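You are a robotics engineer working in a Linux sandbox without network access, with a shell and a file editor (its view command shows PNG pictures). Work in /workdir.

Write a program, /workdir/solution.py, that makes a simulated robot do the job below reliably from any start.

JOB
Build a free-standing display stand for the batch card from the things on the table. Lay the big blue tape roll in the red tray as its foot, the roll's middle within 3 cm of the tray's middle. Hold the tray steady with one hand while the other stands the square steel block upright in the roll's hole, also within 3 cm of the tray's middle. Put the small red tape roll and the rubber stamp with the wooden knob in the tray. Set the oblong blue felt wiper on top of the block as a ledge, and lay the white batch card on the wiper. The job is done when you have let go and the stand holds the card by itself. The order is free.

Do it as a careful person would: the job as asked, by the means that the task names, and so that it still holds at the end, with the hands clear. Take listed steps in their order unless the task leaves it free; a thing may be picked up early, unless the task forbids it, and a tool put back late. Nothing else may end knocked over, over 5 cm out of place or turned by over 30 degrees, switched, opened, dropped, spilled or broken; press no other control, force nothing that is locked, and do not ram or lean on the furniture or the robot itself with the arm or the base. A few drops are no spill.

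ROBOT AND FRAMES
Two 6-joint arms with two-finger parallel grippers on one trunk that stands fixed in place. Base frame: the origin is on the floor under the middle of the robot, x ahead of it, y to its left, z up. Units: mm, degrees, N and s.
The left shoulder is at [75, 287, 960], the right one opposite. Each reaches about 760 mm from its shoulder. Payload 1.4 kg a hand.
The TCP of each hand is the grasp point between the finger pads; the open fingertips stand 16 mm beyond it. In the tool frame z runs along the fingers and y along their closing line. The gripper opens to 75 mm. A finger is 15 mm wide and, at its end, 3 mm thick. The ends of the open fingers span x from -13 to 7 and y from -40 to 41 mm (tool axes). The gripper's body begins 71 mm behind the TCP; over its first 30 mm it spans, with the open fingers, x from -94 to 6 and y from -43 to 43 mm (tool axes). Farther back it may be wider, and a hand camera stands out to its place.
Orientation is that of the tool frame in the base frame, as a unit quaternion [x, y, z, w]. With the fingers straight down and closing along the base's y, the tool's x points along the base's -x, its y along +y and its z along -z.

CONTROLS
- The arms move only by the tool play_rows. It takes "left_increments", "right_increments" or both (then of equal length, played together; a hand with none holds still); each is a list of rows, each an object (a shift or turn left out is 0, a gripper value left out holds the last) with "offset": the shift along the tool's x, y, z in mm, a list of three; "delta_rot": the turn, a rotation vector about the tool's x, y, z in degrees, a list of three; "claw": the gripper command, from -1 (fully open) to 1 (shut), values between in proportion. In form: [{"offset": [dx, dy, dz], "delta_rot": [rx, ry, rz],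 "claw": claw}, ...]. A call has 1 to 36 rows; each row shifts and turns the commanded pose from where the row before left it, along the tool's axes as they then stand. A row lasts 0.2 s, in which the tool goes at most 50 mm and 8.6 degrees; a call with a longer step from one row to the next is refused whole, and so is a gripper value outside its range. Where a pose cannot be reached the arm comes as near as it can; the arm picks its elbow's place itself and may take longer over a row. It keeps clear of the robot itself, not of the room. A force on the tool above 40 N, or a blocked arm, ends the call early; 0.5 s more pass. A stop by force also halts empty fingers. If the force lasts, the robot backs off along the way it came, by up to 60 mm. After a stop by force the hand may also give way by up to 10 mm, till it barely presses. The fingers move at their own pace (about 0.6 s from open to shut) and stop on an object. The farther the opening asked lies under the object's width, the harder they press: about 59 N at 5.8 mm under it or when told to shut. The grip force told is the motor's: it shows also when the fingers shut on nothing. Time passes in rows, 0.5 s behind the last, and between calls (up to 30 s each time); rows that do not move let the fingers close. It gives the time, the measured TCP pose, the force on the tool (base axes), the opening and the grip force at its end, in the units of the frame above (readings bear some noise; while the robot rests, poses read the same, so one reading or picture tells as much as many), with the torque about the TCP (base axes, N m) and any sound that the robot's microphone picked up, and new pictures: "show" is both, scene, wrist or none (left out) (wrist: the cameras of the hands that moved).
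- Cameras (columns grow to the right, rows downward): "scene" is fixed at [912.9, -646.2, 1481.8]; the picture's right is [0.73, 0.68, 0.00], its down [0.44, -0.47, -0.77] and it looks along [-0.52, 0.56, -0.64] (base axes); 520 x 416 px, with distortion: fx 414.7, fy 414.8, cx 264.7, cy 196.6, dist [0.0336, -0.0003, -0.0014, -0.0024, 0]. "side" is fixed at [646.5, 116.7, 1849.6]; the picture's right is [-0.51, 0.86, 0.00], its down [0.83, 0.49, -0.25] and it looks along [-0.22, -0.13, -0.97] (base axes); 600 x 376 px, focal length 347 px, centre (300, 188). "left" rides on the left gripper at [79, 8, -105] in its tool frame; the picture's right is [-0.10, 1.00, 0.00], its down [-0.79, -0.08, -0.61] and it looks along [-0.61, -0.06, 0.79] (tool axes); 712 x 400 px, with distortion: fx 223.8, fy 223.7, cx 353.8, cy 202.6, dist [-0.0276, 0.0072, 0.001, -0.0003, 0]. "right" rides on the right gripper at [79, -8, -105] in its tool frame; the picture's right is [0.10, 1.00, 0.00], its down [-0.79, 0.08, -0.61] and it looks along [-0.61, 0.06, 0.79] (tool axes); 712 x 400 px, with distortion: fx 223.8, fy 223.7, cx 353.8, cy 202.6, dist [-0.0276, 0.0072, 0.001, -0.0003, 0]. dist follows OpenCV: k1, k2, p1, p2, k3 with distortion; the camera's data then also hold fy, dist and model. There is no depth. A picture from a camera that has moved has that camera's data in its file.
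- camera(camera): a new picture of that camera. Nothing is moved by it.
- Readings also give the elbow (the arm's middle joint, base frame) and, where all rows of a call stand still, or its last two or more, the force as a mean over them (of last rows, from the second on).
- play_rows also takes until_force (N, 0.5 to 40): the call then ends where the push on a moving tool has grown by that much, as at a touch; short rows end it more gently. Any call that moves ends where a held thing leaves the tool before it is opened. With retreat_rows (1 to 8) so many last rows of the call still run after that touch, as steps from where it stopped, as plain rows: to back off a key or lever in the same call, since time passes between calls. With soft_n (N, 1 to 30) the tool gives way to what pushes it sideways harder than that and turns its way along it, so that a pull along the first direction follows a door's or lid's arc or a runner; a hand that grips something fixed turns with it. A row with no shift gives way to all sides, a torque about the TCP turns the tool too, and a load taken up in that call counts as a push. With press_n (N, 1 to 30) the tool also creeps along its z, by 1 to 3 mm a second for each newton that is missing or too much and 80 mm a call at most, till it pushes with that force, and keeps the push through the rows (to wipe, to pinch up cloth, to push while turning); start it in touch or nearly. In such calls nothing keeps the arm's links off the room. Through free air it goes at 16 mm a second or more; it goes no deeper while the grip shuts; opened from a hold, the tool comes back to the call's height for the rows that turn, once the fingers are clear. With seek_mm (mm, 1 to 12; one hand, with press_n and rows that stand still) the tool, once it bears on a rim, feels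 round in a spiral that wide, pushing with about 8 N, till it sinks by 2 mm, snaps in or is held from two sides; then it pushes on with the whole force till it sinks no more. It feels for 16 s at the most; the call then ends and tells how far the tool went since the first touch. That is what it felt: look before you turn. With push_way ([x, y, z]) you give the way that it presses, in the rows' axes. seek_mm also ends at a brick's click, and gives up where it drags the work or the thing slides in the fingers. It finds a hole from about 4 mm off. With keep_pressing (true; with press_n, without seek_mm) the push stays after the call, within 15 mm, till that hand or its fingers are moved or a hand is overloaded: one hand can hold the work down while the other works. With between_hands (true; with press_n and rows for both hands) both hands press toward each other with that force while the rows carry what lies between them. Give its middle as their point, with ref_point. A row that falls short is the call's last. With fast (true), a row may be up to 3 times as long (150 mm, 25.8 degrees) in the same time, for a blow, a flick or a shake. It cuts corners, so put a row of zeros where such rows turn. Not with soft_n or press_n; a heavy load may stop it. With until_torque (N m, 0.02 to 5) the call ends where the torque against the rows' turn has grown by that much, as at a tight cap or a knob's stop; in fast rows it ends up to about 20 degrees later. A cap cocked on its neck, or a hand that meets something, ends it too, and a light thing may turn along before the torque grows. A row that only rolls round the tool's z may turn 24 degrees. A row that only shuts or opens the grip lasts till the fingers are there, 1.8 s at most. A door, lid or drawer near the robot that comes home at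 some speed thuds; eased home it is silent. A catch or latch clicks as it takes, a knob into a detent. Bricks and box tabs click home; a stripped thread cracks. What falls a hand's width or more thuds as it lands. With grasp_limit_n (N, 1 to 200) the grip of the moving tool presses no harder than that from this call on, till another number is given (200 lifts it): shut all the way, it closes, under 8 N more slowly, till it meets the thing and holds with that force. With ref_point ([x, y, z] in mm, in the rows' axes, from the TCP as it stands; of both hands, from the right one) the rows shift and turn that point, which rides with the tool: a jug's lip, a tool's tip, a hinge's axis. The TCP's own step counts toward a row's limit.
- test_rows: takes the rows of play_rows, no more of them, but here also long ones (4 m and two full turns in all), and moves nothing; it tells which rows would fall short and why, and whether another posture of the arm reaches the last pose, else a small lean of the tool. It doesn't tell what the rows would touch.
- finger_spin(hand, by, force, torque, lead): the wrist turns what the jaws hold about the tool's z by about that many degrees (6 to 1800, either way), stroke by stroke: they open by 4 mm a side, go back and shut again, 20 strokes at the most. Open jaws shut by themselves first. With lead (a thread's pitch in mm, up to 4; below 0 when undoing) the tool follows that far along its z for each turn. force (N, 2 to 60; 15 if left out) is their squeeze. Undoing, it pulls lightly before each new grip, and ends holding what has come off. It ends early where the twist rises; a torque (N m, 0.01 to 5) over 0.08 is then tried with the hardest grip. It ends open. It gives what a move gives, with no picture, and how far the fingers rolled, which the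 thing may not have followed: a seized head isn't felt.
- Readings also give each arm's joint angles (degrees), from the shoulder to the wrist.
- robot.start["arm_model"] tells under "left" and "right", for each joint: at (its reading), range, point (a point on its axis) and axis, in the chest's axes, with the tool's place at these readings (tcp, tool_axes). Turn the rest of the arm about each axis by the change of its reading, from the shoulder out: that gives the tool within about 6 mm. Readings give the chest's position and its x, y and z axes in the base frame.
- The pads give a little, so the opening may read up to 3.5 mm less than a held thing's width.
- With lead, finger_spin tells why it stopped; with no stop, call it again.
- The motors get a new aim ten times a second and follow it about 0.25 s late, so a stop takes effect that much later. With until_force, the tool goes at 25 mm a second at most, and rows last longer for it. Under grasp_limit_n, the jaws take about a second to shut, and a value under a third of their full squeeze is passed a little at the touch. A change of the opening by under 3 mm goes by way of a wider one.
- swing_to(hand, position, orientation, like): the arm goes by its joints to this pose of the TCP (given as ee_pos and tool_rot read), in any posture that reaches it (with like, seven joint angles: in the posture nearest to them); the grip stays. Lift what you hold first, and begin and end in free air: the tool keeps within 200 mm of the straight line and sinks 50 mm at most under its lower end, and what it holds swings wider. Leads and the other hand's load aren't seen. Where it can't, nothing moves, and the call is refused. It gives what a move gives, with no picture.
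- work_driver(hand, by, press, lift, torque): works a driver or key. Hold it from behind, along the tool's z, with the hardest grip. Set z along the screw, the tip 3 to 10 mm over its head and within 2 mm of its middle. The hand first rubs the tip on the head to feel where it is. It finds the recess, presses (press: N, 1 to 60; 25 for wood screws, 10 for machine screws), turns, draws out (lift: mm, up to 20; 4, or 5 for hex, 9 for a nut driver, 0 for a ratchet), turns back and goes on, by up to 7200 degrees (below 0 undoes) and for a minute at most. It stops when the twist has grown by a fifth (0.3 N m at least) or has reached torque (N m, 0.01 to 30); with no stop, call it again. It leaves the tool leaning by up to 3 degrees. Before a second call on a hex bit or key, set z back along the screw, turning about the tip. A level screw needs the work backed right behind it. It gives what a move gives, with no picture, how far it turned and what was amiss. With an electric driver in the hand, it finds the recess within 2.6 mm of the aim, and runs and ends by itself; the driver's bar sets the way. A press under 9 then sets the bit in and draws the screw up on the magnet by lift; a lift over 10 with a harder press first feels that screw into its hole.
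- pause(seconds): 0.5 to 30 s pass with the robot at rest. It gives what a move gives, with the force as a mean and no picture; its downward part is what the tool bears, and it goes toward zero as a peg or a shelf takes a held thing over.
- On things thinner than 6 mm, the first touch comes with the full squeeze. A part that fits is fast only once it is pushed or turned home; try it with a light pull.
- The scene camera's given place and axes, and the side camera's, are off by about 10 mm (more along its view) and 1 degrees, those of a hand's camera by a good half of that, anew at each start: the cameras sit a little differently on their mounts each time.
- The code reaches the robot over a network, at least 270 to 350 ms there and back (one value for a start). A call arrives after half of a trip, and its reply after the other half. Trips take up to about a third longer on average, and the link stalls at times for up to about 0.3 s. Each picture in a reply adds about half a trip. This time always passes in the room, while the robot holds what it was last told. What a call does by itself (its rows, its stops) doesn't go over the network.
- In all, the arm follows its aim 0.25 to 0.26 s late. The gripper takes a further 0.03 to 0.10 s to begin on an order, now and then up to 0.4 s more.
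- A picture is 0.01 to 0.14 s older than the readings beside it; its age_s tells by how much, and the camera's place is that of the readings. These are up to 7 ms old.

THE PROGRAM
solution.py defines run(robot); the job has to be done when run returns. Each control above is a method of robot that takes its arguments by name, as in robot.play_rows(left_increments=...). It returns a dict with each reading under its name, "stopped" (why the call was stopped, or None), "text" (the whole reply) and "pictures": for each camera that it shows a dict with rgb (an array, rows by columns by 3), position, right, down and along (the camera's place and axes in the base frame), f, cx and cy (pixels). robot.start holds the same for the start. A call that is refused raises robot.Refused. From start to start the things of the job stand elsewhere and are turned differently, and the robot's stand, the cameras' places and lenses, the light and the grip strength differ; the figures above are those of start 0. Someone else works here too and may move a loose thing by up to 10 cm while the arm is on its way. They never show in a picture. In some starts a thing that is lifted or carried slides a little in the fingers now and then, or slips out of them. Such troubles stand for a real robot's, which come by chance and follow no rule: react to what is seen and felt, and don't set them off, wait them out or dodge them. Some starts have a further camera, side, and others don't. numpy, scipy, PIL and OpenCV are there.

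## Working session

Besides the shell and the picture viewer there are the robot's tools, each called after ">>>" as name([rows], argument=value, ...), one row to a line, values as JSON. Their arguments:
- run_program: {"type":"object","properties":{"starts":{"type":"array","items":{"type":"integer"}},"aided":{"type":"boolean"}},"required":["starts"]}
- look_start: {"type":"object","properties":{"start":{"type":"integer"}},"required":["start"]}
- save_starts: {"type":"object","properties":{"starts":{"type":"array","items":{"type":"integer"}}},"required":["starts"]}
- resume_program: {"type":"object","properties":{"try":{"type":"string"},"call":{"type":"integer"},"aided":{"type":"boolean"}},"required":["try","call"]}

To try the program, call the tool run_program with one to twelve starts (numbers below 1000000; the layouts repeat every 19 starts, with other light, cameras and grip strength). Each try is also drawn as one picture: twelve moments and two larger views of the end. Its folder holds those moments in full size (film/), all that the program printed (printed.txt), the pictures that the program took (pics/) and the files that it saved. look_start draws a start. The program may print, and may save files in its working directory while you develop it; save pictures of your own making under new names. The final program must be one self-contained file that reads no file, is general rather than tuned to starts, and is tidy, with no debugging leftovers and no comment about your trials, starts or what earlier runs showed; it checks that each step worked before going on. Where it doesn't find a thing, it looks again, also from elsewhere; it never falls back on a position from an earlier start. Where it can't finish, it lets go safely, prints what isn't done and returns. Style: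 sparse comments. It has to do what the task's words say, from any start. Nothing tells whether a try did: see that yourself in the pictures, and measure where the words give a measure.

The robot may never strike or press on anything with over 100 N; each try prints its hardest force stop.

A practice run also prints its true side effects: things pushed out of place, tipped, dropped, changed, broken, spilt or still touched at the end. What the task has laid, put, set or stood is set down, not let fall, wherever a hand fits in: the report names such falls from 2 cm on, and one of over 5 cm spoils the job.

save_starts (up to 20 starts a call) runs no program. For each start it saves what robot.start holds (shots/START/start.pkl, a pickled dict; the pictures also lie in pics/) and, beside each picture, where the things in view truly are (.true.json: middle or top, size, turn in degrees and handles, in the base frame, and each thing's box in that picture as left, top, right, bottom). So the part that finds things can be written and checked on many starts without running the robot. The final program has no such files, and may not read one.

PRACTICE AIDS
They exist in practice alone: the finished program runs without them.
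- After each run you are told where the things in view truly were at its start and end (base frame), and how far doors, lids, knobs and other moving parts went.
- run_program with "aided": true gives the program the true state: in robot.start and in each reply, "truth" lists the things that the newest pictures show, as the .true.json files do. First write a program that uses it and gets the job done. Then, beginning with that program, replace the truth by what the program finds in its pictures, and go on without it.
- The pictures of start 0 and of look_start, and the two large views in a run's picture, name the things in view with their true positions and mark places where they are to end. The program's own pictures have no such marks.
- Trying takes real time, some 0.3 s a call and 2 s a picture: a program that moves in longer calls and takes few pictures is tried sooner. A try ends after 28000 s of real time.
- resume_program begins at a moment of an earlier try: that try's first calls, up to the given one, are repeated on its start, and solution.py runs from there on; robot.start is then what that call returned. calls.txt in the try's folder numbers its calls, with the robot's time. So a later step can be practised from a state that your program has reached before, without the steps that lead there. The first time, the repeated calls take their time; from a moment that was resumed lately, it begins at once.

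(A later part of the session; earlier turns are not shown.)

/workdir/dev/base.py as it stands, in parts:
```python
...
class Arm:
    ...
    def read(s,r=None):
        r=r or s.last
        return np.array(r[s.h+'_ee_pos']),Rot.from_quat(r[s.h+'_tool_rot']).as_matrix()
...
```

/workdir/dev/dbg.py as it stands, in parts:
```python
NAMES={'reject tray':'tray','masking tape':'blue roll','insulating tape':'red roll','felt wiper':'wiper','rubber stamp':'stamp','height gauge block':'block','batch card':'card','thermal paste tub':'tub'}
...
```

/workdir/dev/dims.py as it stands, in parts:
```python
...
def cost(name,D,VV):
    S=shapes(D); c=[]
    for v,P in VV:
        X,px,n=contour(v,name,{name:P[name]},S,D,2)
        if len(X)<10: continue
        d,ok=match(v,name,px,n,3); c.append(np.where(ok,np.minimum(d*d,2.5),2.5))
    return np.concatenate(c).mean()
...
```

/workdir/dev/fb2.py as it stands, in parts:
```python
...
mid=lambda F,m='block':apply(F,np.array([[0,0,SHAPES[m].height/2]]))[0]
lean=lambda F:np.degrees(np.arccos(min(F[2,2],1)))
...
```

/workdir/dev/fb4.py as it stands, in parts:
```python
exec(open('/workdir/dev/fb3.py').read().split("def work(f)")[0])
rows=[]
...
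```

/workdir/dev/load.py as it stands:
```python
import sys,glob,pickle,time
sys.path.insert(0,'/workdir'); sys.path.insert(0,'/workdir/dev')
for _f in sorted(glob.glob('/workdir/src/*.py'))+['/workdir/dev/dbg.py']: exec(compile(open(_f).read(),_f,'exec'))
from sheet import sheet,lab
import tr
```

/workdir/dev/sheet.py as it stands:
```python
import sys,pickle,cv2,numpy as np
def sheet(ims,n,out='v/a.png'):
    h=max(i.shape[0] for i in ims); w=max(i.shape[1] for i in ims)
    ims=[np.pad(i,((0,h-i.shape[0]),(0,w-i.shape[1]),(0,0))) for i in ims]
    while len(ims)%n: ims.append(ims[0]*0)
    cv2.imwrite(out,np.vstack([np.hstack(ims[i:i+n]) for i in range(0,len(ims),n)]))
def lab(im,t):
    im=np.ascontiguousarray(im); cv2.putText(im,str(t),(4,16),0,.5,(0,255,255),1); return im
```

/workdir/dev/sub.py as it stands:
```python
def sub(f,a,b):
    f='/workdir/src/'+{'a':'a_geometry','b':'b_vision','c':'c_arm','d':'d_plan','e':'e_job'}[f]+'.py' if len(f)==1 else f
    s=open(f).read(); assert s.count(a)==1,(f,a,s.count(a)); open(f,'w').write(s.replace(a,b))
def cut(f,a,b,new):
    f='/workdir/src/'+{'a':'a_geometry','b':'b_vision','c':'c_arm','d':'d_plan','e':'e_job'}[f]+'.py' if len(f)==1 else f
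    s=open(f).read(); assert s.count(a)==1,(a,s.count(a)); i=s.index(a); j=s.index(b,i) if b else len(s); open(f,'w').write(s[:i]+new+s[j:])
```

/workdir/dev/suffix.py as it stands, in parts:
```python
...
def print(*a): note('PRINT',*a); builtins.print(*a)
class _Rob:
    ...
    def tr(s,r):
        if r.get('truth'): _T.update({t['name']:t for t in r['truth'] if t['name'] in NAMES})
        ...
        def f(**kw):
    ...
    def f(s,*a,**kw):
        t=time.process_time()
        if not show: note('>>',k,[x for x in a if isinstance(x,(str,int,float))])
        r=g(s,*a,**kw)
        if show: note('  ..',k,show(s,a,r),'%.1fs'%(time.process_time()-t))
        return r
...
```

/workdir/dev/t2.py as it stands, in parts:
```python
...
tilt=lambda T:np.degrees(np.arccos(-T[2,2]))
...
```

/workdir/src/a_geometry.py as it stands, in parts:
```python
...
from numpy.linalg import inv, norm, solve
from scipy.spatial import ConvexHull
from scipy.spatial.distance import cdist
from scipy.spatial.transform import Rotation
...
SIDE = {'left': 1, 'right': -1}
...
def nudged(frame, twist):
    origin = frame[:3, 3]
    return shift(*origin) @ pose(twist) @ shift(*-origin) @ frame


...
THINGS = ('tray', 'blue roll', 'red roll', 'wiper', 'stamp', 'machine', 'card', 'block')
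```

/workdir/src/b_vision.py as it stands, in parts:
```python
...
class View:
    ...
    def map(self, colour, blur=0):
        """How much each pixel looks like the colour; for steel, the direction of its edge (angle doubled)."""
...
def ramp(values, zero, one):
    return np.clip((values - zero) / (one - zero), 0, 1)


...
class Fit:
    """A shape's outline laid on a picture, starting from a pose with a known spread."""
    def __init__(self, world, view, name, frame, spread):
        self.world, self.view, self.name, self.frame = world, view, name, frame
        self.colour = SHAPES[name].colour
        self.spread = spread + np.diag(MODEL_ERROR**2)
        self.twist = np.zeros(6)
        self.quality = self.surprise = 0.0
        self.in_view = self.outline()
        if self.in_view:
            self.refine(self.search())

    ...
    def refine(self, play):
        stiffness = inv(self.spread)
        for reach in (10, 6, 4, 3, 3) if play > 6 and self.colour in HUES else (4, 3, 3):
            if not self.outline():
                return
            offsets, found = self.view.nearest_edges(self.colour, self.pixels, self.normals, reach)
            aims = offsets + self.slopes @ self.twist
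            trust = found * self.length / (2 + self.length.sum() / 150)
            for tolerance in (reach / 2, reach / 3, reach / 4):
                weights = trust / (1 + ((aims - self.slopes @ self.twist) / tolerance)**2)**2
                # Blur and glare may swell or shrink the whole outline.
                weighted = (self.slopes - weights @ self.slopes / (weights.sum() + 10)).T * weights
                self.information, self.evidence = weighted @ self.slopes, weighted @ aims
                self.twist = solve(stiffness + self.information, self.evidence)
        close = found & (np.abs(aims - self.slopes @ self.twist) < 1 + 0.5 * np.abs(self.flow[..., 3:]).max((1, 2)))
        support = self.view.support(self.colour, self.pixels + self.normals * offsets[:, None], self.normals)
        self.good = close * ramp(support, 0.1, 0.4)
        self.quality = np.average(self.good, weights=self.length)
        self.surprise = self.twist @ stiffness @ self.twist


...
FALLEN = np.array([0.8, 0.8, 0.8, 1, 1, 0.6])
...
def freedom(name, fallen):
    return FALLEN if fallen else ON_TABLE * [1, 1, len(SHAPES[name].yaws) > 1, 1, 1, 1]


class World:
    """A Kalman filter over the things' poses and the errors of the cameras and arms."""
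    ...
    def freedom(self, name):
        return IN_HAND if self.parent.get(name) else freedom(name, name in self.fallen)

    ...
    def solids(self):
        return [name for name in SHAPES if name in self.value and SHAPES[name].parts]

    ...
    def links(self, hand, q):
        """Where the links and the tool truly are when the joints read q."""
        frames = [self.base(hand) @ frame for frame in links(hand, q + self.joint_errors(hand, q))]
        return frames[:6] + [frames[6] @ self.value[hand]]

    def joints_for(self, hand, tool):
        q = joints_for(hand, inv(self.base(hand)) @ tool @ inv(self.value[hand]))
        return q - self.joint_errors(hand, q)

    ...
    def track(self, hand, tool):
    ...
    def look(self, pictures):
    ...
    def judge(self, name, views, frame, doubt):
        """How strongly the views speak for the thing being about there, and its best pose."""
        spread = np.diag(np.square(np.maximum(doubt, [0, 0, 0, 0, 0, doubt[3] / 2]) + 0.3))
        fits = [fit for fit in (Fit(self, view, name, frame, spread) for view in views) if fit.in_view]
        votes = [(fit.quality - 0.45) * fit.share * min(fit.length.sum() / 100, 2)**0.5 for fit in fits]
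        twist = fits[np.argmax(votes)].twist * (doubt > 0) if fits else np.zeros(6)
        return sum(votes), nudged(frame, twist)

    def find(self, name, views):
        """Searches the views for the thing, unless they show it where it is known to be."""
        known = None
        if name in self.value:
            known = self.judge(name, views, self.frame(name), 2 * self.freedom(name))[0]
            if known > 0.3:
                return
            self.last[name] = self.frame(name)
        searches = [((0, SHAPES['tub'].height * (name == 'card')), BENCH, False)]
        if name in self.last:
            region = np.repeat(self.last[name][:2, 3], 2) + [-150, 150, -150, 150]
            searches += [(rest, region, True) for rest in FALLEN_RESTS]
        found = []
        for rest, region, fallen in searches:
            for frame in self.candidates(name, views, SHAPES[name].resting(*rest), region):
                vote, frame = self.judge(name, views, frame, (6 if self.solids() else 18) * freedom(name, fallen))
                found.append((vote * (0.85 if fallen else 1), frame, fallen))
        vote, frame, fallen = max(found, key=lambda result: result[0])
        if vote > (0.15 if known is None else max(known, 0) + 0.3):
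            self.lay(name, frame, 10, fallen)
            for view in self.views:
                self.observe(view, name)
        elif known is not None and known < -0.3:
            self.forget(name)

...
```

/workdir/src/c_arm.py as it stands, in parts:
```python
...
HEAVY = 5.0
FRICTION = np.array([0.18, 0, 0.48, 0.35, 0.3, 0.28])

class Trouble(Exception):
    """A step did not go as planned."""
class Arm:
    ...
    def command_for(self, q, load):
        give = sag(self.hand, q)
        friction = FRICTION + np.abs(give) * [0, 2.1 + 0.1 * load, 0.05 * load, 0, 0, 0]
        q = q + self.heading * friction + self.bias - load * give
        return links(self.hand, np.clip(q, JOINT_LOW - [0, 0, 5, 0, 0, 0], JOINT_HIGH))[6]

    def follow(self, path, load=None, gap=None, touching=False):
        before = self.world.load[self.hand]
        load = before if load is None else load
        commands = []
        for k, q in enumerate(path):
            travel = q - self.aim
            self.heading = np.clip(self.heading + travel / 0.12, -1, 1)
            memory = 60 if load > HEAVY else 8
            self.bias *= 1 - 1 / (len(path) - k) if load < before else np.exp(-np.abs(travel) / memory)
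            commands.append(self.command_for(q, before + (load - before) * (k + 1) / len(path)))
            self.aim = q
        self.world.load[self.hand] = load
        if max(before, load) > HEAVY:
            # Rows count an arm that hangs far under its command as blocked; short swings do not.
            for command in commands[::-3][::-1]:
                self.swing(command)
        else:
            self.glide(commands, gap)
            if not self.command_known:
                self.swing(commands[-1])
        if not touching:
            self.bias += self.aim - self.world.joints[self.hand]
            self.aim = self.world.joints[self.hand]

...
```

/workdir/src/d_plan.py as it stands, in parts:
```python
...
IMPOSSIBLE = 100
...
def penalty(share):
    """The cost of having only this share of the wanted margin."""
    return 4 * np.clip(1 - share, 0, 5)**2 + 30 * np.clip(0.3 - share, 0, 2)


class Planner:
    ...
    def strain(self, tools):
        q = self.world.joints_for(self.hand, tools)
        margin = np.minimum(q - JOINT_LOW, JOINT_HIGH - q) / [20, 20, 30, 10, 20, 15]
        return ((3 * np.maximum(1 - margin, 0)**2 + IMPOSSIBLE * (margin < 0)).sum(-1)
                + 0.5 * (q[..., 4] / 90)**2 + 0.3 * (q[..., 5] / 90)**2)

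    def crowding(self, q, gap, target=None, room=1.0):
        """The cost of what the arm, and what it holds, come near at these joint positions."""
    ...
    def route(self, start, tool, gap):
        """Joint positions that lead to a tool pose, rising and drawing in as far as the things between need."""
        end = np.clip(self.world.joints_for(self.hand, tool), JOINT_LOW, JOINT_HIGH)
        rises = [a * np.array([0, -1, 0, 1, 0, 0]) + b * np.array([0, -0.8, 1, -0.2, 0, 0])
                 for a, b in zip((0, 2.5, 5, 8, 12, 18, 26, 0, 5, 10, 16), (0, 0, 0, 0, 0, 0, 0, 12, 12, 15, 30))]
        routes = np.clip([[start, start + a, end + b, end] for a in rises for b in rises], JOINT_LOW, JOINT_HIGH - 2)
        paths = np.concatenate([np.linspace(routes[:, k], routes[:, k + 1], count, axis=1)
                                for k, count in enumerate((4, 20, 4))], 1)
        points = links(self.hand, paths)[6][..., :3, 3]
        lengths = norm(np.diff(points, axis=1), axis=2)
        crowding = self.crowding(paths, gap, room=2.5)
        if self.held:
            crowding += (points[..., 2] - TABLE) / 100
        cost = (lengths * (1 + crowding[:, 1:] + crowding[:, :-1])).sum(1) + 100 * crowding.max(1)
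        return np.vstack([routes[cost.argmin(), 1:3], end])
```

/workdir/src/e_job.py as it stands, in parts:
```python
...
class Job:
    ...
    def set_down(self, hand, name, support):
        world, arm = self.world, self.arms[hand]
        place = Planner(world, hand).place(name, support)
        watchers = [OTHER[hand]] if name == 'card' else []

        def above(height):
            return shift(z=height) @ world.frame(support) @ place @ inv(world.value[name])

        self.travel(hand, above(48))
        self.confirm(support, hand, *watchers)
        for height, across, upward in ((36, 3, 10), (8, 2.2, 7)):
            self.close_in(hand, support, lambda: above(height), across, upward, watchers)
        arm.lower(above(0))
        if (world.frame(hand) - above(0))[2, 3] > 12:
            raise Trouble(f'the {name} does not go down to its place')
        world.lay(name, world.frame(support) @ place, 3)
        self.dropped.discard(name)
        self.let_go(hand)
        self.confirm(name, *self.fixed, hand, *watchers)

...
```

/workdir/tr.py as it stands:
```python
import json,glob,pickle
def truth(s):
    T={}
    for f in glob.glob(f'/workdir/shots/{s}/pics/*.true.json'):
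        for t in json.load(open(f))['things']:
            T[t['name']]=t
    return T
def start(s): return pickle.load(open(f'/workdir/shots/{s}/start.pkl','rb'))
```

```bash
cd /workdir && cat dev/lg.py dev/fb.py dev/fb2.py dev/fb3.py dev/t2.py dev/t9.py; cat dev/dbg.py; ls; ls /tmp/fb_* | head -20
```

```text
import sys,re,glob
# lg.py RUN before after [filter-thing] : context around each trouble
d=glob.glob('/workdir/runs/'+sys.argv[1])[0]; b,a=int(sys.argv[2]),int(sys.argv[3]); keep=sys.argv[4].split(',') if len(sys.argv)>4 else []
pat=sys.argv[5] if len(sys.argv)>5 else 'PRINT Trouble'
L=open(d+'/log.txt').read().split('\n'); out=[]
for l in L:
    if l.startswith('  L'):
        it=re.findall(r'\w\w:[\w ]{4,5} [\d.]+/\d+/\d+!?',l); l=l[:6]+' '+' '.join(i for i in it if any(k in i for k in keep))
    elif l.startswith('     err'):
        out[-1]+=' | '+' '.join(i for i in re.findall(r'[\w ]{3,5}\([^)]*\)',l) if any(k in i for k in keep)); continue
    out.append(re.sub(r'\[ ','[',re.sub(' +',' ',l)))
hits=[i for i,l in enumerate(out) if re.search(pat,l)]
if len(sys.argv)>6: hits=[hits[int(k)] for k in sys.argv[6].split(",")]
show=sorted({j for i in hits for j in range(max(i-b,0),min(i+a+1,len(out)))}); p=-2
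for j in show:
    if j!=p+1: print('--')
    print(out[j][:210]); p=j
exec(open('/workdir/dev/t9.py').read().split("if __name__")[0])
import re
def surveys(run):
    L=open('/workdir/runs/%s/log.txt'%run).read().split('\n'); out=[]; cur=None; dropped=False
    for l in L:
        if 'PRINT DROP' in l or 'left the' in l: dropped=True
        if l.startswith('>> survey'): cur=[]
        m=re.match(r'  L(\d+)',l)
        if m and cur is not None: cur.append(int(m[1]))
        if l.startswith('FIND') and cur: out.append((cur,dropped)); cur=None
    return out
def pics(d): return {c:dict(p,rgb=cv2.imdecode(p['rgb'],1)) for c,p in d['pics'].items()}
def replay(run,ns):
    w,d=wload(run,ns[0]); views=[]; T={}
    for k,v in World(tr.start(0)).__dict__.items(): w.__dict__.setdefault(k,v)
    for n in ns:
        w2,d=wload(run,n); T.update(d['truth']); w.gap=w2.gap
        for h in SIDE: w.track(h,links(h,w2.joints[h])[6])
        w.look(pics(d)); views+=w.views
    return w,views,T
def crop(v,p,r=75,size=220,w=None,frames=()):
    c=v.project(np.array(p,float)); s=norm(v.project(p+r*v.pose[:3,0])-c)
    if s<3 or not(0<c[0]<v.image.shape[1] and 0<c[1]<v.image.shape[0]): return None
    z=size/2/s; M=np.array([[z,0,size/2-z*c[0]],[0,z,size/2-z*c[1]]])
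    im=cv2.warpAffine(np.ascontiguousarray(v.image[:,:,::-1]).astype(np.uint8),M,(size,size),flags=cv2.INTER_CUBIC)
    for (m,F),col in zip(frames,((0,255,0),(0,255,255),(255,0,255))):
        for q in w.outline(v,m,F)[1]: cv2.circle(im,tuple((M@[*q,1]).round().astype(int).tolist()),1,col,-1)
    return im
if __name__=='__main__':
    rows=[]
    for s in (19,22,24,29,33):
        run='014_start%d'%s; ns=[n for n,d in surveys(run) if d][0]; w,views,T=replay(run,ns); t=T['height gauge block']; print(s,t)
        p=np.array(t['centre']); vs=sorted(views[:-1],key=lambda v:norm(v.pose[:3,3]-p))
        ims=[i for i in (crop(v,p) for v in vs) if i is not None][:5]; ims+=[np.zeros((220,220,3),np.uint8)]*(5-len(ims)); rows.append(np.hstack(ims+[crop(views[-1],p)]))
    cv2.imwrite('/workdir/v/a.png',np.vstack(rows))
exec(open('/workdir/dev/fb.py').read().split("if __name__=='__main__':\n    rows")[0])
CASES=[]
for s in (19,22,24,29,33,34):
    run='014_start%d'%s
    for k,ns in enumerate([n for n,d in surveys(run) if d][:3]): CASES.append((run,k,ns))
def case(run,ns,m='block'):
    w,d=wload(run,ns[0]); views=[]; T={}
    if m in w.value: w.forget(m)
    for n in ns:
        w2,d=wload(run,n); T.update(d['truth']); w.gap=w2.gap
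        for h in SIDE: w.track(h,links(h,w2.joints[h])[6])
        w.look(pics(d)); views+=w.views
    for o in ('tray','blue roll'): w.last.pop(o,None); w.find(o,views)
    t=[t for t in T.values() if NAMES[t['name']]==m][0]; c=np.array(t['centre'])+errs(w,T.values())['tray'][:3]
    w.last[m]=shift(*c+[30,-40,0]); return w,views,c,t
mid=lambda F,m='block':apply(F,np.array([[0,0,SHAPES[m].height/2]]))[0]
lean=lambda F:np.degrees(np.arccos(min(F[2,2],1)))
def work(a):
    run,k,ns=a; w,views,c,t=case(run,ns); C=[]
    region=np.repeat(w.last['block'][:2,3],2)+[-150,150,-150,150]
    for rest in FALLEN_RESTS: C+=[(rest,F) for F in w.candidates('block',views,SHAPES['block'].resting(*rest),region)]
    for v in views: v.maps={}
    pickle.dump((run,k,w,views,c,t,C),open('/tmp/fb_%s_%d.pkl'%(run,k),'wb'))
    return '%s %d tilt %d '%(run,k,t['tilt'])+str([(r,i%6,round(norm(mid(F)-c))) for i,(r,F) in enumerate(C) if norm(mid(F)-c)<14])
if __name__=='__main__':
    import multiprocessing as mp; cv2.setNumThreads(1)
    for r in mp.Pool(2).imap(work,CASES): print(r,flush=True)
exec(open('/workdir/dev/fb2.py').read().split("def work")[0])
def votes(fits): return [(f.quality-0.45)*f.share*min(f.length.sum()/100,2)**0.5 for f in fits]
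def judge(w,name,views,frame,doubt):
    for scale in (1,0.25):
        spread=np.diag(np.square(doubt*scale+0.3))
        fits=[f for f in (Fit(w,v,name,frame,spread) for v in views) if f.in_view]
        good=[f for f in fits if f.quality>0.45]
        if not good: return -1,frame,[]
        tw=solve(inv(spread)+sum(f.information for f in good),sum(f.evidence for f in good))
        frame=nudged(frame,tw*(doubt>0))
    return sum(votes(fits)),frame,fits
def work(f):
    run,k,w,views,c,t,C=pickle.load(open(f,'rb')); R=[]
    for i,(rest,F) in enumerate(C):
        if i%6>3: continue
        v,G,fits=judge(w,'block',views,F,4*FALLEN)
        if not fits: continue
        sup=0; 
        for view in views:
            _,px,nr,ln,sh=w.outline(view,'block',G)
            if len(px): sup+=(view.support('steel',px,nr)*ln).sum()/(ln.sum()/max(sh,.01)+15)
        pts=mid(G)+np.stack(grid([-8,0,8],[-8,0,8],[0]),1)+[0,0,min(20/max(abs(G[2,:2]).max(),.01),45/max(G[2,2],.01))]
        red=[sample(view.map('red')+view.map('blue'),view.project(pts)).mean() for view in views if sample(view.free,view.project(pts)).min()>.9]
        pen=w.distance(apply(G,SHAPES['block'].spheres[:,:3]),w.solids()).min()
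        R.append((norm(mid(G)-c),v,sup,np.mean(red),pen,lean(G)))
    R=np.array(R); ok=(R[:,0]<5)&(abs(R[:,5]-t['tilt'])<6); a=R[ok][np.argsort(-R[ok][:,1])[:1]]; b=R[~ok][np.argsort(-R[~ok][:,1])[:3]]
    return run[-2:]+' %d '%k+' | '.join('d%3.0f v%5.2f s%.2f r%.1f p%2.0f l%2.0f'%tuple(r) for r in [*a,*b])+(' NOTRUE' if not ok.any() else '')+' maxs %.2f'%R[~ok][:,2].max()
if __name__=='__main__':
    import multiprocessing as mp; cv2.setNumThreads(1)
    for r in mp.Pool(2).imap(work,sorted(glob.glob('/tmp/fb_*.pkl'))): print(r,flush=True)
exec(open('/workdir/dev/load.py').read())
def tw(s):
    st=tr.start(s); w=World(st)
    for t in tr.truth(s).values():
        m=NAMES.get(t['name'])
        if m: w.put(m,shift(*t['centre'][:2],t['foot_top_z'][0])@turn(z=t['yaw']),np.zeros(6))
    w.put('machine',shift(*w.frame('tub')[:3,3]+[250,-675,0]),np.zeros(6))
    for h in SIDE: w.joints[h]=joints_for(h,station(h,*PARK))
    J=Job.__new__(Job); J.world=w; return w,J
tilt=lambda T:np.degrees(np.arccos(-T[2,2]))
if __name__=='__main__':
  for s in map(int,sys.argv[1:]):
    w,J=tw(s); o=[]; t0=time.time()
    for m in STEPS:
        sup=HANDLING[m].support; c,h,b,a,p=J.plan(m,sup); T=w.frame(m)@b
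        w.put(m,inv(a),np.zeros(6),h); P=Planner(w,h); F=w.frame(sup)@P.place(m,sup)
        q0=w.joints_for(h,shift(z=35)@T); r=np.vstack([q0,P.route(q0,shift(z=48)@F@a,None)]); path=np.vstack([np.linspace(r[k],r[k+1],10) for k in range(3)])
        o.append('%s %s %4.1f t%2.0f h%3.0f'%(m[:3],h[0],c,tilt(T),(w.links(h,path)[6]@inv(a))[:,2,3].max()-780))
        w.put(m,F,np.zeros(6))
    print('%2d'%s,' | '.join(o),'%.0fs'%(time.time()-t0))
exec(open('/workdir/dev/load.py').read())
def wload(run,n):
    d=pickle.load(open('/workdir/runs/%s/look%03d.pkl'%(run,n),'rb')); w=World.__new__(World); w.__dict__.update(d['state']); w.views=[]; w.frames={}; return w,d
if __name__=='__main__':
    w,d=wload('013_start11',28); print(fmt(errs(w,d['truth'].values()))); print(w.frame('machine')[:3,3],w.frame('block')[:3,3],w.value['left offsets'],w.value['left base'][:3,3])
    P=Planner(w,'left',[joints_for('right',station('right',*PARK))]); R=[]
    for op in (75,60):
      HANDLING['block'].opening=op
      for z in (70,80):
        for bite in (0,7):
            yaw,tilt=grid([0,90,180,270],np.arange(0,80,5)); T=w.frame('block')@pinch(0,0,z,yaw,tilt,bite)
            r=P.reach(T,'block'); a=P.access(T,'block')
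            for y in (0,90,180,270):
                i=np.argmin(r+a+1e4*(yaw!=y))
                if r[i]+a[i]<200: print(op,z,bite,y,tilt[i],'r%.1f a%.1f'%(r[i],a[i]),w.joints_for('left',T[i]).round())
NAMES={'reject tray':'tray','masking tape':'blue roll','insulating tape':'red roll','felt wiper':'wiper','rubber stamp':'stamp','height gauge block':'block','batch card':'card','thermal paste tub':'tub'}
np.set_printoptions(precision=1,suppress=True,linewidth=220)
def overlay(w,v,z=1):
    im=cv2.resize(np.ascontiguousarray(v.image[:,:,::-1]).astype(np.uint8),None,fx=z,fy=z,interpolation=cv2.INTER_CUBIC)
    cs,_=cv2.findContours((cv2.resize(v.free,None,fx=z,fy=z)<.5).astype(np.uint8),cv2.RETR_LIST,cv2.CHAIN_APPROX_SIMPLE); cv2.drawContours(im,cs,-1,(120,60,120),1)
    for m in list(THINGS)+[v.camera+' fingers']:
        if m in w.value:
            for p in w.outline(v,m,w.frame(m))[1]: cv2.circle(im,tuple(int(round((a+.5)*z-.5)) for a in p),1 if z>1 or v.camera in SIDE else 0,(0,255,0) if (m,v.camera) in w.seen else (0,255,255),-1)
    return im
def errs(w,truth):
    o={}
    for t in truth:
        m=NAMES.get(t['name'])
        if m in w.value:
            F=w.frame(m); c=apply(F,np.array([[0,0,SHAPES[m].height/2]]))[0]; per={'block':90}.get(m,180)
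            dy=(np.degrees(np.arctan2(F[1,0],F[0,0]))-t.get('yaw',0)+per/2)%per-per/2 if len(SHAPES[m].yaws)>1 else 0
            o[m]=np.r_[c-t['centre'],dy]
    return o
def fmt(o): return ' '.join('%s(%.0f,%.0f,%.0f|%.0f)'%(m[:5],*e) for m,e in o.items())
build.sh
dev
old
pics
runs
shots
solution.py
src
start0
tr.py
v
/tmp/fb_014_start19_0.pkl
/tmp/fb_014_start19_1.pkl
/tmp/fb_014_start19_2.pkl
/tmp/fb_014_start22_0.pkl
/tmp/fb_014_start22_1.pkl
/tmp/fb_014_start22_2.pkl
/tmp/fb_014_start24_0.pkl
/tmp/fb_014_start24_1.pkl
/tmp/fb_014_start24_2.pkl
/tmp/fb_014_start29_0.pkl
/tmp/fb_014_start29_1.pkl
/tmp/fb_014_start33_0.pkl
/tmp/fb_014_start33_1.pkl
/tmp/fb_014_start33_2.pkl
/tmp/fb_014_start34_0.pkl
```

```bash
cd /workdir && cp -r src old/src_v3 && cat > /tmp/e1.py <<'EOF'
exec(open('/workdir/dev/sub.py').read())
sub('c','[0.18, 0, 0.48, 0.35, 0.3, 0.28]','[0.18, 0, 0.34, 0.3, 0.3, 0.28]')
sub('c','[0, 2.1 + 0.1 * load','[0, 2.2 + 0.1 * load')
sub('c','self.bias += self.aim - self.world.joints[self.hand]','self.bias += 0.65 * (self.aim - self.world.joints[self.hand])')
sub('e','((36, 3, 10), (8, 2.2, 7))','((36, 4, 10), (8, 2.8, 7))')
sub('d',"""    return 4 * np.clip(1 - share, 0, 5)**2 + 30 * np.clip(0.3 - share, 0, 2)""",
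"""    return 4 * np.clip(1 - share, 0, 5)**2 + 30 * np.clip(0.3 - share, 0, 2) + IMPOSSIBLE * (share < -0.1)""")
sub('d',"""        return ((3 * np.maximum(1 - margin, 0)**2 + IMPOSSIBLE * (margin < 0)).sum(-1)
""","""        return (([3, 3, 14, 3, 3, 3] * np.maximum(1 - margin, 0)**2 + IMPOSSIBLE * (margin < 0)).sum(-1)
""")
sub('d',"[20, 20, 30, 10, 20, 15]","[20, 20, 33, 10, 20, 15]")
sub('d',"""        return np.vstack([routes[cost.argmin(), 1:3], end])""","""        best = cost.argmin()
        if crowding[best].max() >= IMPOSSIBLE > crowding[best, 0]:
            raise Trouble(f'the {self.hand} hand has no free way')
        return np.vstack([routes[best, 1:3], end])""")
sub('/workdir/dev/t2.py',"""'%s %s %4.1f t%2.0f h%3.0f'%(m[:3],h[0],c,tilt(T),""","""'%s %s %4.1f t%2.0f j%3.0f h%3.0f'%(m[:3],h[0],c,tilt(T),min(w.joints_for(h,T)[2],w.joints_for(h,F@a)[2]),""")
EOF
python /tmp/e1.py && (python dev/t2.py 0 1 2 3 4 5 6 7 8 > /tmp/a.txt 2>&1 & python dev/t2.py 9 10 11 12 13 14 15 16 17 18 > /tmp/b.txt 2>&1; wait; cat /tmp/a.txt /tmp/b.txt)
```

```text
 0 blu r  0.2 t35 j 64 h 87 | blo l  2.0 t51 j 88 h 83 | red l  0.2 t35 j 65 h 84 | sta r  0.0 t25 j 66 h 71 | wip r  1.8 t40 j 60 h163 | car l  4.4 t71 j114 h229 3s
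 1 blu r  0.3 t40 j 61 h 76 | blo l  0.5 t40 j 59 h 75 | red l  4.1 t51 j 48 h138 | sta r  0.3 t40 j 62 h145 | wip r  0.2 t35 j 65 h143 | car l  4.5 t71 j111 h214 3s
 2 blu r  0.2 t35 j 65 h 72 | blo l  0.8 t45 j 63 h 75 | red l  0.0 t20 j 64 h 87 | sta r  0.0 t20 j 78 h 88 | wip r  1.5 t45 j 69 h160 | car l  4.5 t71 j114 h229 3s
 3 blu r  0.0 t20 j 72 h 88 | blo l  3.7 t40 j 67 h 74 | red l  0.0 t20 j 83 h 84 | sta r  0.0 t20 j 65 h 79 | wip r  0.5 t20 j 68 h143 | car l  4.7 t71 j119 h212 3s
 4 blu r  0.0 t20 j 61 h 75 | blo l  0.3 t20 j 69 h 71 | red l  0.0 t20 j 90 h 80 | sta r  0.1 t30 j 63 h 73 | wip r  0.1 t30 j 65 h143 | car l  5.0 t71 j121 h227 3s
 5 blu r  0.5 t40 j 62 h 93 | blo l  0.8 t51 j 61 h 73 | red l  0.1 t30 j 63 h 92 | sta r  0.0 t25 j 61 h 72 | wip r  1.6 t48 j 62 h143 | car r  4.1 t71 j101 h205 3s
 6 blu r  0.0 t20 j 71 h 84 | blo l  0.7 t45 j 65 h 72 | red l  0.1 t25 j 59 h 92 | sta r  0.0 t20 j100 h 76 | wip r  0.0 t20 j 83 h143 | car l  4.3 t71 j111 h205 3s
 7 blu r  0.0 t20 j 76 h 72 | blo l  0.8 t51 j 62 h 75 | red l  0.7 t40 j 71 h 69 | sta r  0.0 t20 j102 h 78 | wip r  0.1 t20 j 67 h143 | car l  4.2 t71 j110 h205 4s
 8 blu r  0.0 t20 j 61 h 75 | blo l  1.0 t45 j 68 h 91 | red l  0.0 t20 j 68 h 90 | sta r  0.1 t35 j 62 h 74 | wip r  0.1 t30 j 65 h143 | car l  4.3 t71 j115 h213 4s
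 9 blu r  0.2 t35 j 66 h 87 | blo l  1.0 t51 j 56 h 77 | red l  0.9 t45 j 60 h 99 | sta r  0.0 t25 j 72 h 71 | wip r  0.7 t45 j 69 h143 | car l  4.1 t71 j111 h205 3s
10 blu r  0.0 t20 j 61 h 75 | blo l  0.7 t45 j 63 h 82 | red l  0.5 t40 j 66 h134 | sta r  0.0 t20 j 66 h 71 | wip r  0.7 t30 j 67 h143 | car l  4.3 t71 j114 h229 4s
11 blu r  0.0 t25 j 60 h 75 | blo l 15.2 t70 j 49 h151 | red l  0.1 t30 j 68 h 82 | sta r  0.0 t20 j 93 h 84 | wip r  0.9 t35 j 67 h143 | car l  4.5 t71 j115 h213 3s
12 blu r  1.7 t40 j 59 h 98 | blo l  5.3 t60 j 57 h 74 | red l  1.6 t48 j 53 h 78 | sta r  0.0 t20 j 74 h 88 | wip r  1.1 t35 j 67 h161 | car l  4.2 t71 j104 h206 3s
13 blu r  0.0 t20 j 61 h 74 | blo l  0.7 t40 j 59 h 92 | red l  0.1 t30 j 64 h 74 | sta r  0.0 t20 j 63 h 86 | wip r  0.1 t30 j 63 h143 | car l  4.3 t71 j111 h230 4s
14 blu r  1.2 t48 j 55 h 87 | blo l  0.8 t51 j 63 h 72 | red l 18.3 t55 j 45 h152 | sta r  1.5 t60 j 54 h118 | wip r  1.7 t55 j 60 h143 | car r  4.1 t71 j 75 h214 4s
15 blu r  0.0 t20 j 75 h 72 | blo l  0.7 t35 j 62 h 91 | red l  0.0 t20 j 83 h 88 | sta r  0.0 t20 j 85 h 80 | wip r  0.2 t25 j 69 h143 | car l  4.4 t71 j111 h230 4s
16 blu r  1.7 t45 j 54 h 79 | blo l  1.2 t45 j 59 h 75 | red l  0.3 t40 j 64 h 87 | sta r  0.3 t40 j 67 h 72 | wip r  2.0 t51 j 58 h143 | car l  4.5 t71 j111 h229 4s
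17 blu r  0.0 t25 j 64 h 95 | blo l  0.9 t48 j 59 h 73 | red l  0.4 t40 j 64 h 75 | sta r  0.1 t30 j 66 h 81 | wip r  0.3 t30 j 67 h143 | car l  4.1 t71 j112 h230 3s
18 blu r  0.1 t35 j 60 h 73 | blo l  1.6 t48 j 59 h 92 | red l  0.1 t30 j 69 h 88 | sta r  0.4 t45 j 63 h 92 | wip r  0.6 t45 j 66 h143 | car l  4.1 t71 j110 h205 3s
```

```bash
cd /workdir && diff -r old/src_v3 src | head -60; ls runs | tail -3
```

```text
diff -r old/src_v3/c_arm.py src/c_arm.py
7c7
< FRICTION = np.array([0.18, 0, 0.48, 0.35, 0.3, 0.28])
---
> FRICTION = np.array([0.18, 0, 0.34, 0.3, 0.3, 0.28])
72c72
<         friction = FRICTION + np.abs(give) * [0, 2.1 + 0.1 * load, 0.05 * load, 0, 0, 0]
---
>         friction = FRICTION + np.abs(give) * [0, 2.2 + 0.1 * load, 0.05 * load, 0, 0, 0]
97c97
<             self.bias += self.aim - self.world.joints[self.hand]
---
>             self.bias += 0.65 * (self.aim - self.world.joints[self.hand])
diff -r old/src_v3/d_plan.py src/d_plan.py
62c62
<     return 4 * np.clip(1 - share, 0, 5)**2 + 30 * np.clip(0.3 - share, 0, 2)
---
>     return 4 * np.clip(1 - share, 0, 5)**2 + 30 * np.clip(0.3 - share, 0, 2) + IMPOSSIBLE * (share < -0.1)
75,76c75,76
<         margin = np.minimum(q - JOINT_LOW, JOINT_HIGH - q) / [20, 20, 30, 10, 20, 15]
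<         return ((3 * np.maximum(1 - margin, 0)**2 + IMPOSSIBLE * (margin < 0)).sum(-1)
---
>         margin = np.minimum(q - JOINT_LOW, JOINT_HIGH - q) / [20, 20, 33, 10, 20, 15]
>         return (([3, 3, 14, 3, 3, 3] * np.maximum(1 - margin, 0)**2 + IMPOSSIBLE * (margin < 0)).sum(-1)
191c191,194
<         return np.vstack([routes[cost.argmin(), 1:3], end])
---
>         best = cost.argmin()
>         if crowding[best].max() >= IMPOSSIBLE > crowding[best, 0]:
>             raise Trouble(f'the {self.hand} hand has no free way')
>         return np.vstack([routes[best, 1:3], end])
diff -r old/src_v3/e_job.py src/e_job.py
120c120
<         for height, across, upward in ((36, 3, 10), (8, 2.2, 7)):
---
>         for height, across, upward in ((36, 4, 10), (8, 2.8, 7)):
014_start33
014_start34
014_start35
```

```bash
cd /workdir && cat > dev/fb5.py <<'EOF'
exec(open('/workdir/dev/fb3.py').read().split("def work")[0].replace('.split("def work")[0])','.split("def wo"+"rk")[0])') if 0 else open('/workdir/dev/fb2.py').read().split("def work")[0])
from scipy.linalg import eigh
def weakest(f):
    A=(f.normals.T*f.length)@f.normals+np.eye(2)*2; B=(f.normals.T*f.length*f.good)@f.normals+np.eye(2)*0.9
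    return eigh(B,A)[0][0]
def judge(w,name,views,frame,doubt):
    for scale in (1,0.25):
        spread=np.diag(np.square(doubt*scale+0.3))
        fits=[f for f in (Fit(w,v,name,frame,spread) for v in views) if f.in_view and hasattr(f,'good')]
        good=[f for f in fits if f.quality>0.45]
        if not good: return frame,[]
        tw=solve(inv(spread)+sum(f.information for f in good),sum(f.evidence for f in good))
        frame=nudged(frame,tw*(doubt>0))
    return frame,fits
def work(f):
    run,k,w,views,c,t,C=pickle.load(open(f,'rb')); R=[]
    for i,(rest,F) in enumerate(C):
        if i%6>3: continue
        G,fits=judge(w,'block',views,F,4*FALLEN)
        if fits: R.append((norm(mid(G)-c),lean(G),t['tilt'],[(f.view.camera,f.quality,weakest(f),f.share,f.length.sum()) for f in fits]))
    return run[-2:]+' %d'%k,R
if __name__=='__main__':
    import multiprocessing as mp; cv2.setNumThreads(1)
    pickle.dump(mp.Pool(2).map(work,sorted(glob.glob('/tmp/fb_0*.pkl'))),open('/tmp/fb5.pkl','wb'))
EOF
time python dev/fb5.py && cat > dev/fb6.py <<'EOF'
import pickle,numpy as np
D=pickle.load(open('/tmp/fb5.pkl','rb'))
wt=lambda s,l:s*min(l/100,2)**.5
def v0(F): return sum((q-.45)*wt(s,l) for c,q,k,s,l in F)
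def v1(F): return sum((k-.35)*wt(s,l) for c,q,k,s,l in F)
def v2(F): return sum((q-.45)*wt(s,l)/sum(g[0]==c for g in F)**.5 for c,q,k,s,l in F)
def v3(F): return sum((k-.35)*wt(s,l)/sum(g[0]==c for g in F)**.5 for c,q,k,s,l in F)
def v4(F): return sum((q-.45)*wt(s,l)*(1+2*(q<.45)) for c,q,k,s,l in F)
def v5(F): return sum(((q+k)/2-.42)*wt(s,l)*(1+(q+k<.84)) for c,q,k,s,l in F)
for n,R in D:
    o=[]
    for v in (v0,v1,v2,v3,v4,v5):
        t=[v(F) for d,l,tl,F in R if d<5 and abs(l-tl)<6]; f=[v(F) for d,l,tl,F in R if not(d<8 and abs(l-tl)<10)]
        o.append('%5.2f/%5.2f'%(max(t,default=-9),max(f,default=-9)))
    print(n,'  '.join(o))
EOF
python dev/fb6.py
```

```text
19 0  0.47/ 0.30   0.45/-0.10   0.34/ 0.14   0.31/-0.00   0.44/ 0.15   0.37/-0.38
19 1  1.05/ 1.02   0.93/-0.38   0.69/ 0.50   0.63/-0.30   1.03/ 0.59   0.87/-0.49
19 2  0.97/ 1.30   0.77/-0.36   0.65/ 0.67   0.53/-0.26   0.91/ 0.92   0.75/-0.59
22 0  0.97/ 0.60   0.83/-0.13   0.73/ 0.24   0.64/-0.09   0.93/ 0.27   0.74/-0.24
22 1  1.20/ 0.15   1.13/-0.27   0.89/-0.04   0.85/-0.19   1.20/-0.40   1.05/-0.52
22 2  0.96/ 0.47   0.87/-0.15   0.75/ 0.19   0.69/-0.11   0.96/ 0.11   0.81/-0.31
24 0  1.21/ 0.15   1.03/-0.27   0.86/ 0.08   0.74/-0.11   1.21/-0.06   1.05/-0.34
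24 1  0.64/ 0.22   0.62/-0.09   0.39/ 0.09   0.38/-0.13   0.64/ 0.10   0.58/-0.39
24 2  0.75/ 0.40   0.80/-0.09   0.47/ 0.09   0.52/-0.09   0.70/-0.14   0.70/-0.19
29 0  1.07/ 0.22   1.06/-0.18   0.64/ 0.15   0.65/-0.13   1.07/ 0.20   0.97/-0.61
29 1  1.76/ 0.17   1.80/-0.37   1.08/ 0.10   1.10/-0.21   1.76/ 0.17   1.68/-0.26
33 0  0.99/ 0.16   0.83/-0.04   0.72/ 0.05   0.59/-0.02   0.99/-0.02   0.83/-0.14
33 1  1.03/ 0.28   0.90/-0.14   0.76/ 0.06   0.64/-0.09   1.03/-0.18   0.89/-0.39
33 2  0.60/ 0.53   0.53/-0.03   0.46/ 0.23   0.36/-0.02   0.60/ 0.18   0.50/-0.14
34 0  0.87/ 0.08   0.92/-0.40   0.56/-0.04   0.59/-0.25   0.87/-0.47   0.83/-1.05
real	0m46.948s
user	1m31.756s
sys	0m0.766s
```

```bash
cd /workdir && cat > /tmp/e2.py <<'EOF'
exec(open('/workdir/dev/sub.py').read())
sub('a',"from scipy.spatial import ConvexHull\n","from scipy.linalg import eigvalsh\nfrom scipy.spatial import ConvexHull\n")
sub('b',"self.quality = self.surprise = 0.0","self.quality = self.weakest = self.surprise = 0.0")
sub('b',"""        self.good = close * ramp(support, 0.1, 0.4)
        self.quality = np.average(self.good, weights=self.length)
""","""        good, weighted = close * ramp(support, 0.1, 0.4), self.normals.T * self.length
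        self.quality = np.average(good, weights=self.length)
        # The quality of the edges that run in the least supported direction.
        self.weakest = eigvalsh(weighted * good @ self.normals + 0.9 * np.eye(2), weighted @ self.normals + 2 * np.eye(2))[0]
""")
sub('b',"""        votes = [(fit.quality - 0.45) * fit.share * min(fit.length.sum() / 100, 2)**0.5 for fit in fits]
        twist = fits[np.argmax(votes)].twist * (doubt > 0) if fits else np.zeros(6)
        return sum(votes), nudged(frame, twist)
""","""        vote = sum((fit.weakest - 0.35) * fit.share * min(fit.length.sum() / 100, 2)**0.5 for fit in fits)
        good = [fit for fit in fits if fit.quality > 0.45]
        twist = solve(sum((fit.information for fit in good), inv(spread)), sum((fit.evidence for fit in good), np.zeros(6)))
        return vote, nudged(frame, twist * (doubt > 0))
""")
sub('b',"""                vote, frame = self.judge(name, views, frame, (6 if self.solids() else 18) * freedom(name, fallen))
""","""                for doubt in [4, 1] if fallen else [6 if self.solids() else 18]:
                    vote, frame = self.judge(name, views, frame, doubt * freedom(name, fallen))
""")
EOF
python /tmp/e2.py; cat dev/load.py; cat dev/rp.py | head -30; ls runs | tr '\n' ' '
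```

```text
import sys,glob,pickle,time
sys.path.insert(0,'/workdir'); sys.path.insert(0,'/workdir/dev')
for _f in sorted(glob.glob('/workdir/src/*.py'))+['/workdir/dev/dbg.py']: exec(compile(open(_f).read(),_f,'exec'))
from sheet import sheet,lab
import tr
exec(open('/workdir/dev/load.py').read())
def replay(d,n,look=True):
    L=pickle.load(open(glob.glob(f'/workdir/runs/{d}/look{int(n):03d}.pkl')[0],'rb'))
    w=World.__new__(World); w.__dict__.update(L['state']); w.frames={}
    w.__dict__.setdefault('fallen',set())
    if 'mount' not in w.__dict__: w.mount=World(tr.start(1)).mount
    pics={c:dict(p,rgb=cv2.imdecode(p['rgb'],1)) for c,p in L['pics'].items()}
    if look: w.look(pics)
    return w,pics,L['truth']
def crop(w,v,m,size=330):
    f=Fit(w,v,m,w.frame(m),np.diag([.3,.3,.3,1,1,1.]))
    P=v.project(apply(w.frame(m),SHAPES[m].edges[:,:3])); c=(P.min(0)+P.max(0))/2; r=max((P.max(0)-P.min(0)).max()/2+12,25); z=size/2/r
    M=np.array([[z,0,size/2-z*c[0]],[0,z,size/2-z*c[1]]])
    im=cv2.warpAffine(v.image[:,:,::-1].astype(np.uint8),M,(size,size),flags=cv2.INTER_CUBIC); col=SHAPES[m].colour
    mp=v.map(col) if col!='steel' else norm(v.map(col),axis=2)
    mp=cv2.cvtColor(cv2.warpAffine((mp*255).astype(np.uint8),M,(size,size)),cv2.COLOR_GRAY2BGR)
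    if f.in_view:
        for k,p in enumerate(f.pixels):
            g=getattr(f,'good',np.ones(len(f.pixels)))[k]
            for I in (im,mp): cv2.circle(I,tuple(int(a) for a in M@[*p,1]),1,(0,255,0) if g>.5 else (255,0,255),-1)
    return [lab(im,'%s %s %.2f'%(v.camera,m,f.quality)),mp]
if __name__=='__main__':
    ims=[]
    for a in sys.argv[1:]:
        if '_' in a: d=a; continue
        n,c,m=a.split(':'); w,_,_=replay(d,n); v=[v for v in w.views if v.camera.startswith(c)][0]
        for mm in m.split(','): ims+=crop(w,v,[t for t in THINGS if t.startswith(mm)][0])
    sheet(ims,4)
003_start0 004_start0 004_start1 004_start2 004_start3 004_start4 004_start5 005_start0 006_start0 007_start0 007_start1 008_start0 009_start1 009_start4 009_start9 010_start4 011_start2 011_start4 011_start9 012_start0 012_start12 012_start2 012_start3 012_start5 012_start9 013_start10 013_start11 013_start13 013_start14 013_start15 013_start16 013_start17 013_start18 013_start4 013_start6 013_start7 013_start8 014_start19 014_start20 014_start22 014_start24 014_start25 014_start27 014_start29 014_start30 014_start31 014_start33 014_start34 014_start35 
```

```bash
cd /workdir && cat > dev/reg.py <<'EOF'
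# reg.py GLOB... : replay the start and first survey of runs, print find votes (best true / best false / known)
exec(open('/workdir/dev/load.py').read())
import os
_j=World.judge; V=[]
def j(w,*a):
    r=_j(w,*a); V.append(r); return r
World.judge=j
def work(d):
    s=int(d.split('start')[1]); L=[pickle.load(open(d+'/look%03d.pkl'%n,'rb')) for n in range(1,9)]
    P=[{c:dict(p,rgb=cv2.imdecode(p['rgb'],1)) for c,p in l['pics'].items()} for l in L]
    w=World.__new__(World); w.__dict__.update(World(tr.start(0)).__dict__); w.__dict__.update(L[0]['state']); w.frames={}
    T={NAMES[t['name']]:t for t in tr.truth(s if s<38 else s%19).values() if t['name'] in NAMES}; o=[]
    def find(m,views):
        V.clear(); k=m in w.value; w.find(m,views)
        if k: return '%s k%.1f'%(m[:3],V[0][0])+('!' if len(V)>1 else '')
        ok=[norm(f[:2,3]-T[m]['centre'][:2])<45 if m in T else v==max(x[0] for x in V) for v,f in V]
        a=max([v for (v,f),g in zip(V,ok) if g],default=-9); b=max([v for (v,f),g in zip(V,ok) if not g],default=-9)
        return '%s %.1f/%.1f'%(m[:3],a,b)+(' ***' if a<.2 or b>a-.2 else '')
    w.look(P[0])
    for m in THINGS[:5]: o.append(find(m,[v for v in w.views if v.camera not in SIDE]))
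    views=[]; o.append('|')
    for l,p in zip(L[1:],P[1:]):
        w.gap=l['state']['gap']
        for h in SIDE: w.track(h,links(h,l['state']['joints'][h])[6])
        w.look(p); views+=w.views
    for m in THINGS: o.append(find(m,views))
    return '%2d '%s+' '.join(o)
if __name__=='__main__':
    import multiprocessing as mp; cv2.setNumThreads(1)
    for r in mp.Pool(2).imap(work,sorted(d for g in sys.argv[1:] for d in glob.glob('/workdir/runs/'+g))): print(r,flush=True)
EOF
time python dev/reg.py '012*' '013*' '014*'
```

```text
 0 tra 1.6/-0.2 blu 1.7/-0.7 red 0.8/-0.0 wip 0.6/-9.0 sta 0.5/-0.1 | tra k5.0 blu k4.2 red k2.3 wip k2.8 sta k1.6 mac 1.4/1.3 *** car 4.2/-9.0 blo 0.8/-0.5
12 tra 1.7/-0.1 blu 1.0/-0.6 red 1.4/-0.1 wip 0.7/-9.0 sta 0.5/-0.1 | tra k4.7 blu k3.2 red k2.3 wip k2.3 sta k1.3 mac 1.2/1.1 *** car 4.6/-9.0 blo 1.0/-0.5
 2 tra 1.6/-9.0 blu 1.8/-0.6 red 1.3/-0.1 wip 0.7/-0.3 sta 0.5/-0.1 | tra k4.4 blu k5.6 red k4.7 wip k2.5 sta k1.3 mac 1.5/0.3 car 4.9/-9.0 blo 0.3/-0.3
 3 tra 1.4/-0.1 blu 1.6/-0.8 red 1.0/-0.1 wip 0.7/-9.0 sta 0.5/-0.2 | tra k4.5 blu k4.7 red k4.5 wip k2.0 sta k1.6 mac 1.5/1.3 car 4.3/-9.0 blo 1.1/-0.2
 5 tra 1.6/-9.0 blu 1.6/-0.6 red 1.1/-0.1 wip 0.7/-0.3 sta 0.4/-0.1 | tra k4.7 blu k4.4 red k4.0 wip k2.6 sta k1.5 mac 1.5/1.2 car 4.8/-9.0 blo 0.7/-0.4
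 9 tra 1.7/-0.1 blu 1.3/-0.5 red 1.1/-0.1 wip 0.7/-9.0 sta 0.5/-0.0 | tra k4.6 blu k3.7 red k3.4 wip k2.6 sta k1.4 mac 1.1/-0.3 car 4.2/-9.0 blo 0.7/-0.6
10 tra 1.5/-9.0 blu 0.8/-0.7 red 1.4/-0.1 wip 0.7/-9.0 sta 0.4/-0.1 | tra k4.0 blu k4.0 red k3.0 wip k1.4 sta k0.7 mac 0.7/0.5 *** car 3.6/-9.0 blo 0.5/-0.4
11 tra 1.6/-9.0 blu 1.3/-0.8 red 0.8/-0.1 wip 0.7/-0.2 sta 0.4/-0.1 | tra k4.0 blu k4.1 red k3.3 wip k2.4 sta k1.8 mac 1.0/0.6 car 4.4/-9.0 blo 0.4/-0.6
13 tra 1.3/-9.0 blu 1.5/-0.5 red 1.2/-0.1 wip 0.3/-0.1 sta 0.5/-0.1 | tra k4.3 blu k4.6 red k4.1 wip k1.9 sta k2.1 mac 1.3/0.4 car 4.7/-9.0 blo 0.4/-0.0
14 tra 1.8/-0.1 blu 1.7/-0.7 red 1.2/-0.1 wip 0.7/-9.0 sta 0.4/-0.1 | tra k5.3 blu k4.3 red k2.4 wip k2.6 sta k1.5 mac 1.4/1.3 *** car 4.6/-9.0 blo 0.3/-0.2
Still running in the background as job /tmp/bash_jobs.1000/60645a5113bb (pid 5236).
```

```bash
ps aux --sort=-%cpu | head -6 | cut -c1-160; free -m | head -2; tail -n +11 /tmp/bash_jobs.1000/60645a5113bb/stdout; cat /tmp/bash_jobs.1000/60645a5113bb/stderr | tail -5; grep FIND /workdir/runs/013_start15/log.txt | cut -c1-60,150-
```

```text
USER       PID %CPU %MEM    VSZ   RSS TTY      STAT START   TIME COMMAND
root       676  0.4  0.0      0     0 ?        I    13:22   1:16 [kdamond.0]
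root         1  0.3  0.3  65824 13696 ?        S<Ll 13:22   1:07 /process_api --firecracker-init --addr 0.0.0.0:2024 --max-ws-buffer-size 32768 --block-local-co
               total        used        free      shared  buff/cache   available
Mem:            3984        1156        2723          13         339        2828
FIND tray new [(1.08, [492, -82, 780], 0), (1.05, [492, -82,
FIND blue roll new [(1.39, [539, -295, 780], 0), (-0.76, [78
FIND red roll new [(0.99, [461, 432, 780], 0), (-0.09, [353,
FIND wiper new [(0.61, [385, -282, 780], 0), (0.61, [385, -2
FIND stamp new [(0.45, [504, -396, 780], 0), (0.24, [504, -3
FIND tray was 3.82 [] 0.1s
FIND blue roll was 4.10 [] 0.1s
FIND red roll was 3.77 [] 0.1s
FIND wiper was 1.76 [] 0.1s
FIND stamp was 1.91 [] 0.1s
FIND machine new [(1.65, [652, -389, 780], 0), (-0.11, [634,
FIND card new [(3.49, [403, 289, 810], 0), (3.49, [404, 288,
FIND block new [(1.16, [541, 228, 780], 0), (-0.17, [355, -6
```

```bash
cd /workdir; grep -h "FIND\|END" runs/013_start15/log.txt runs/014_start19/log.txt | awk '{print $1,$2,$3,$NF}' | tr '\n' ';'; echo; python - <<'EOF'
import numpy as np, time
from scipy.linalg import eigvalsh
t=time.process_time()
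for i in range(100): eigvalsh(np.eye(2),np.eye(2)*2)
print(time.process_time()-t)
EOF
python -m pip list 2>/dev/null | grep -i "spy\|thread"; env | grep -i thread
```

```text
FIND tray new 1.8s;FIND blue roll 0.3s;FIND red roll 0.2s;FIND wiper new 0.8s;FIND stamp new 0.7s;FIND tray was 0.1s;FIND blue roll 0.1s;FIND red roll 0.1s;FIND wiper was 0.1s;FIND stamp was 0.1s;FIND machine new 0.8s;FIND card new 13.2s;FIND block new 7.6s;END cpu 46.908240506 46.908240506;FIND tray new 0.9s;FIND blue roll 0.2s;FIND red roll 0.2s;FIND wiper new 0.5s;FIND stamp new 0.4s;FIND tray was 0.1s;FIND blue roll 0.1s;FIND red roll 0.1s;FIND wiper was 0.1s;FIND stamp was 0.1s;FIND machine new 0.7s;FIND card new 11.7s;FIND block new 8.7s;FIND tray was 0.1s;FIND blue roll 0.1s;FIND red roll 0.1s;FIND wiper was 0.1s;FIND stamp was 0.0s;FIND machine was 0.0s;FIND card was 0.1s;FIND block new 43.1s;FIND tray was 0.1s;FIND blue roll 0.1s;FIND red roll 0.1s;FIND wiper was 0.1s;FIND stamp was 0.1s;FIND machine was 0.0s;FIND card was 0.1s;FIND block was 42.5s;FIND tray was 0.1s;FIND blue roll 0.1s;FIND red roll 0.1s;FIND wiper was 0.1s;FIND stamp was 0.1s;FIND machine was 0.0s;FIND card was 0.1s;FIND block was 40.5s;FIND tray was 0.1s;FIND blue roll 0.1s;FIND red roll 0.0s;FIND wiper was 0.1s;FIND stamp was 0.1s;FIND machine was 0.0s;FIND card was 0.1s;FIND block was 0.1s;END cpu 188.501868447 188.501868447;
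0.0018616490000000208
```

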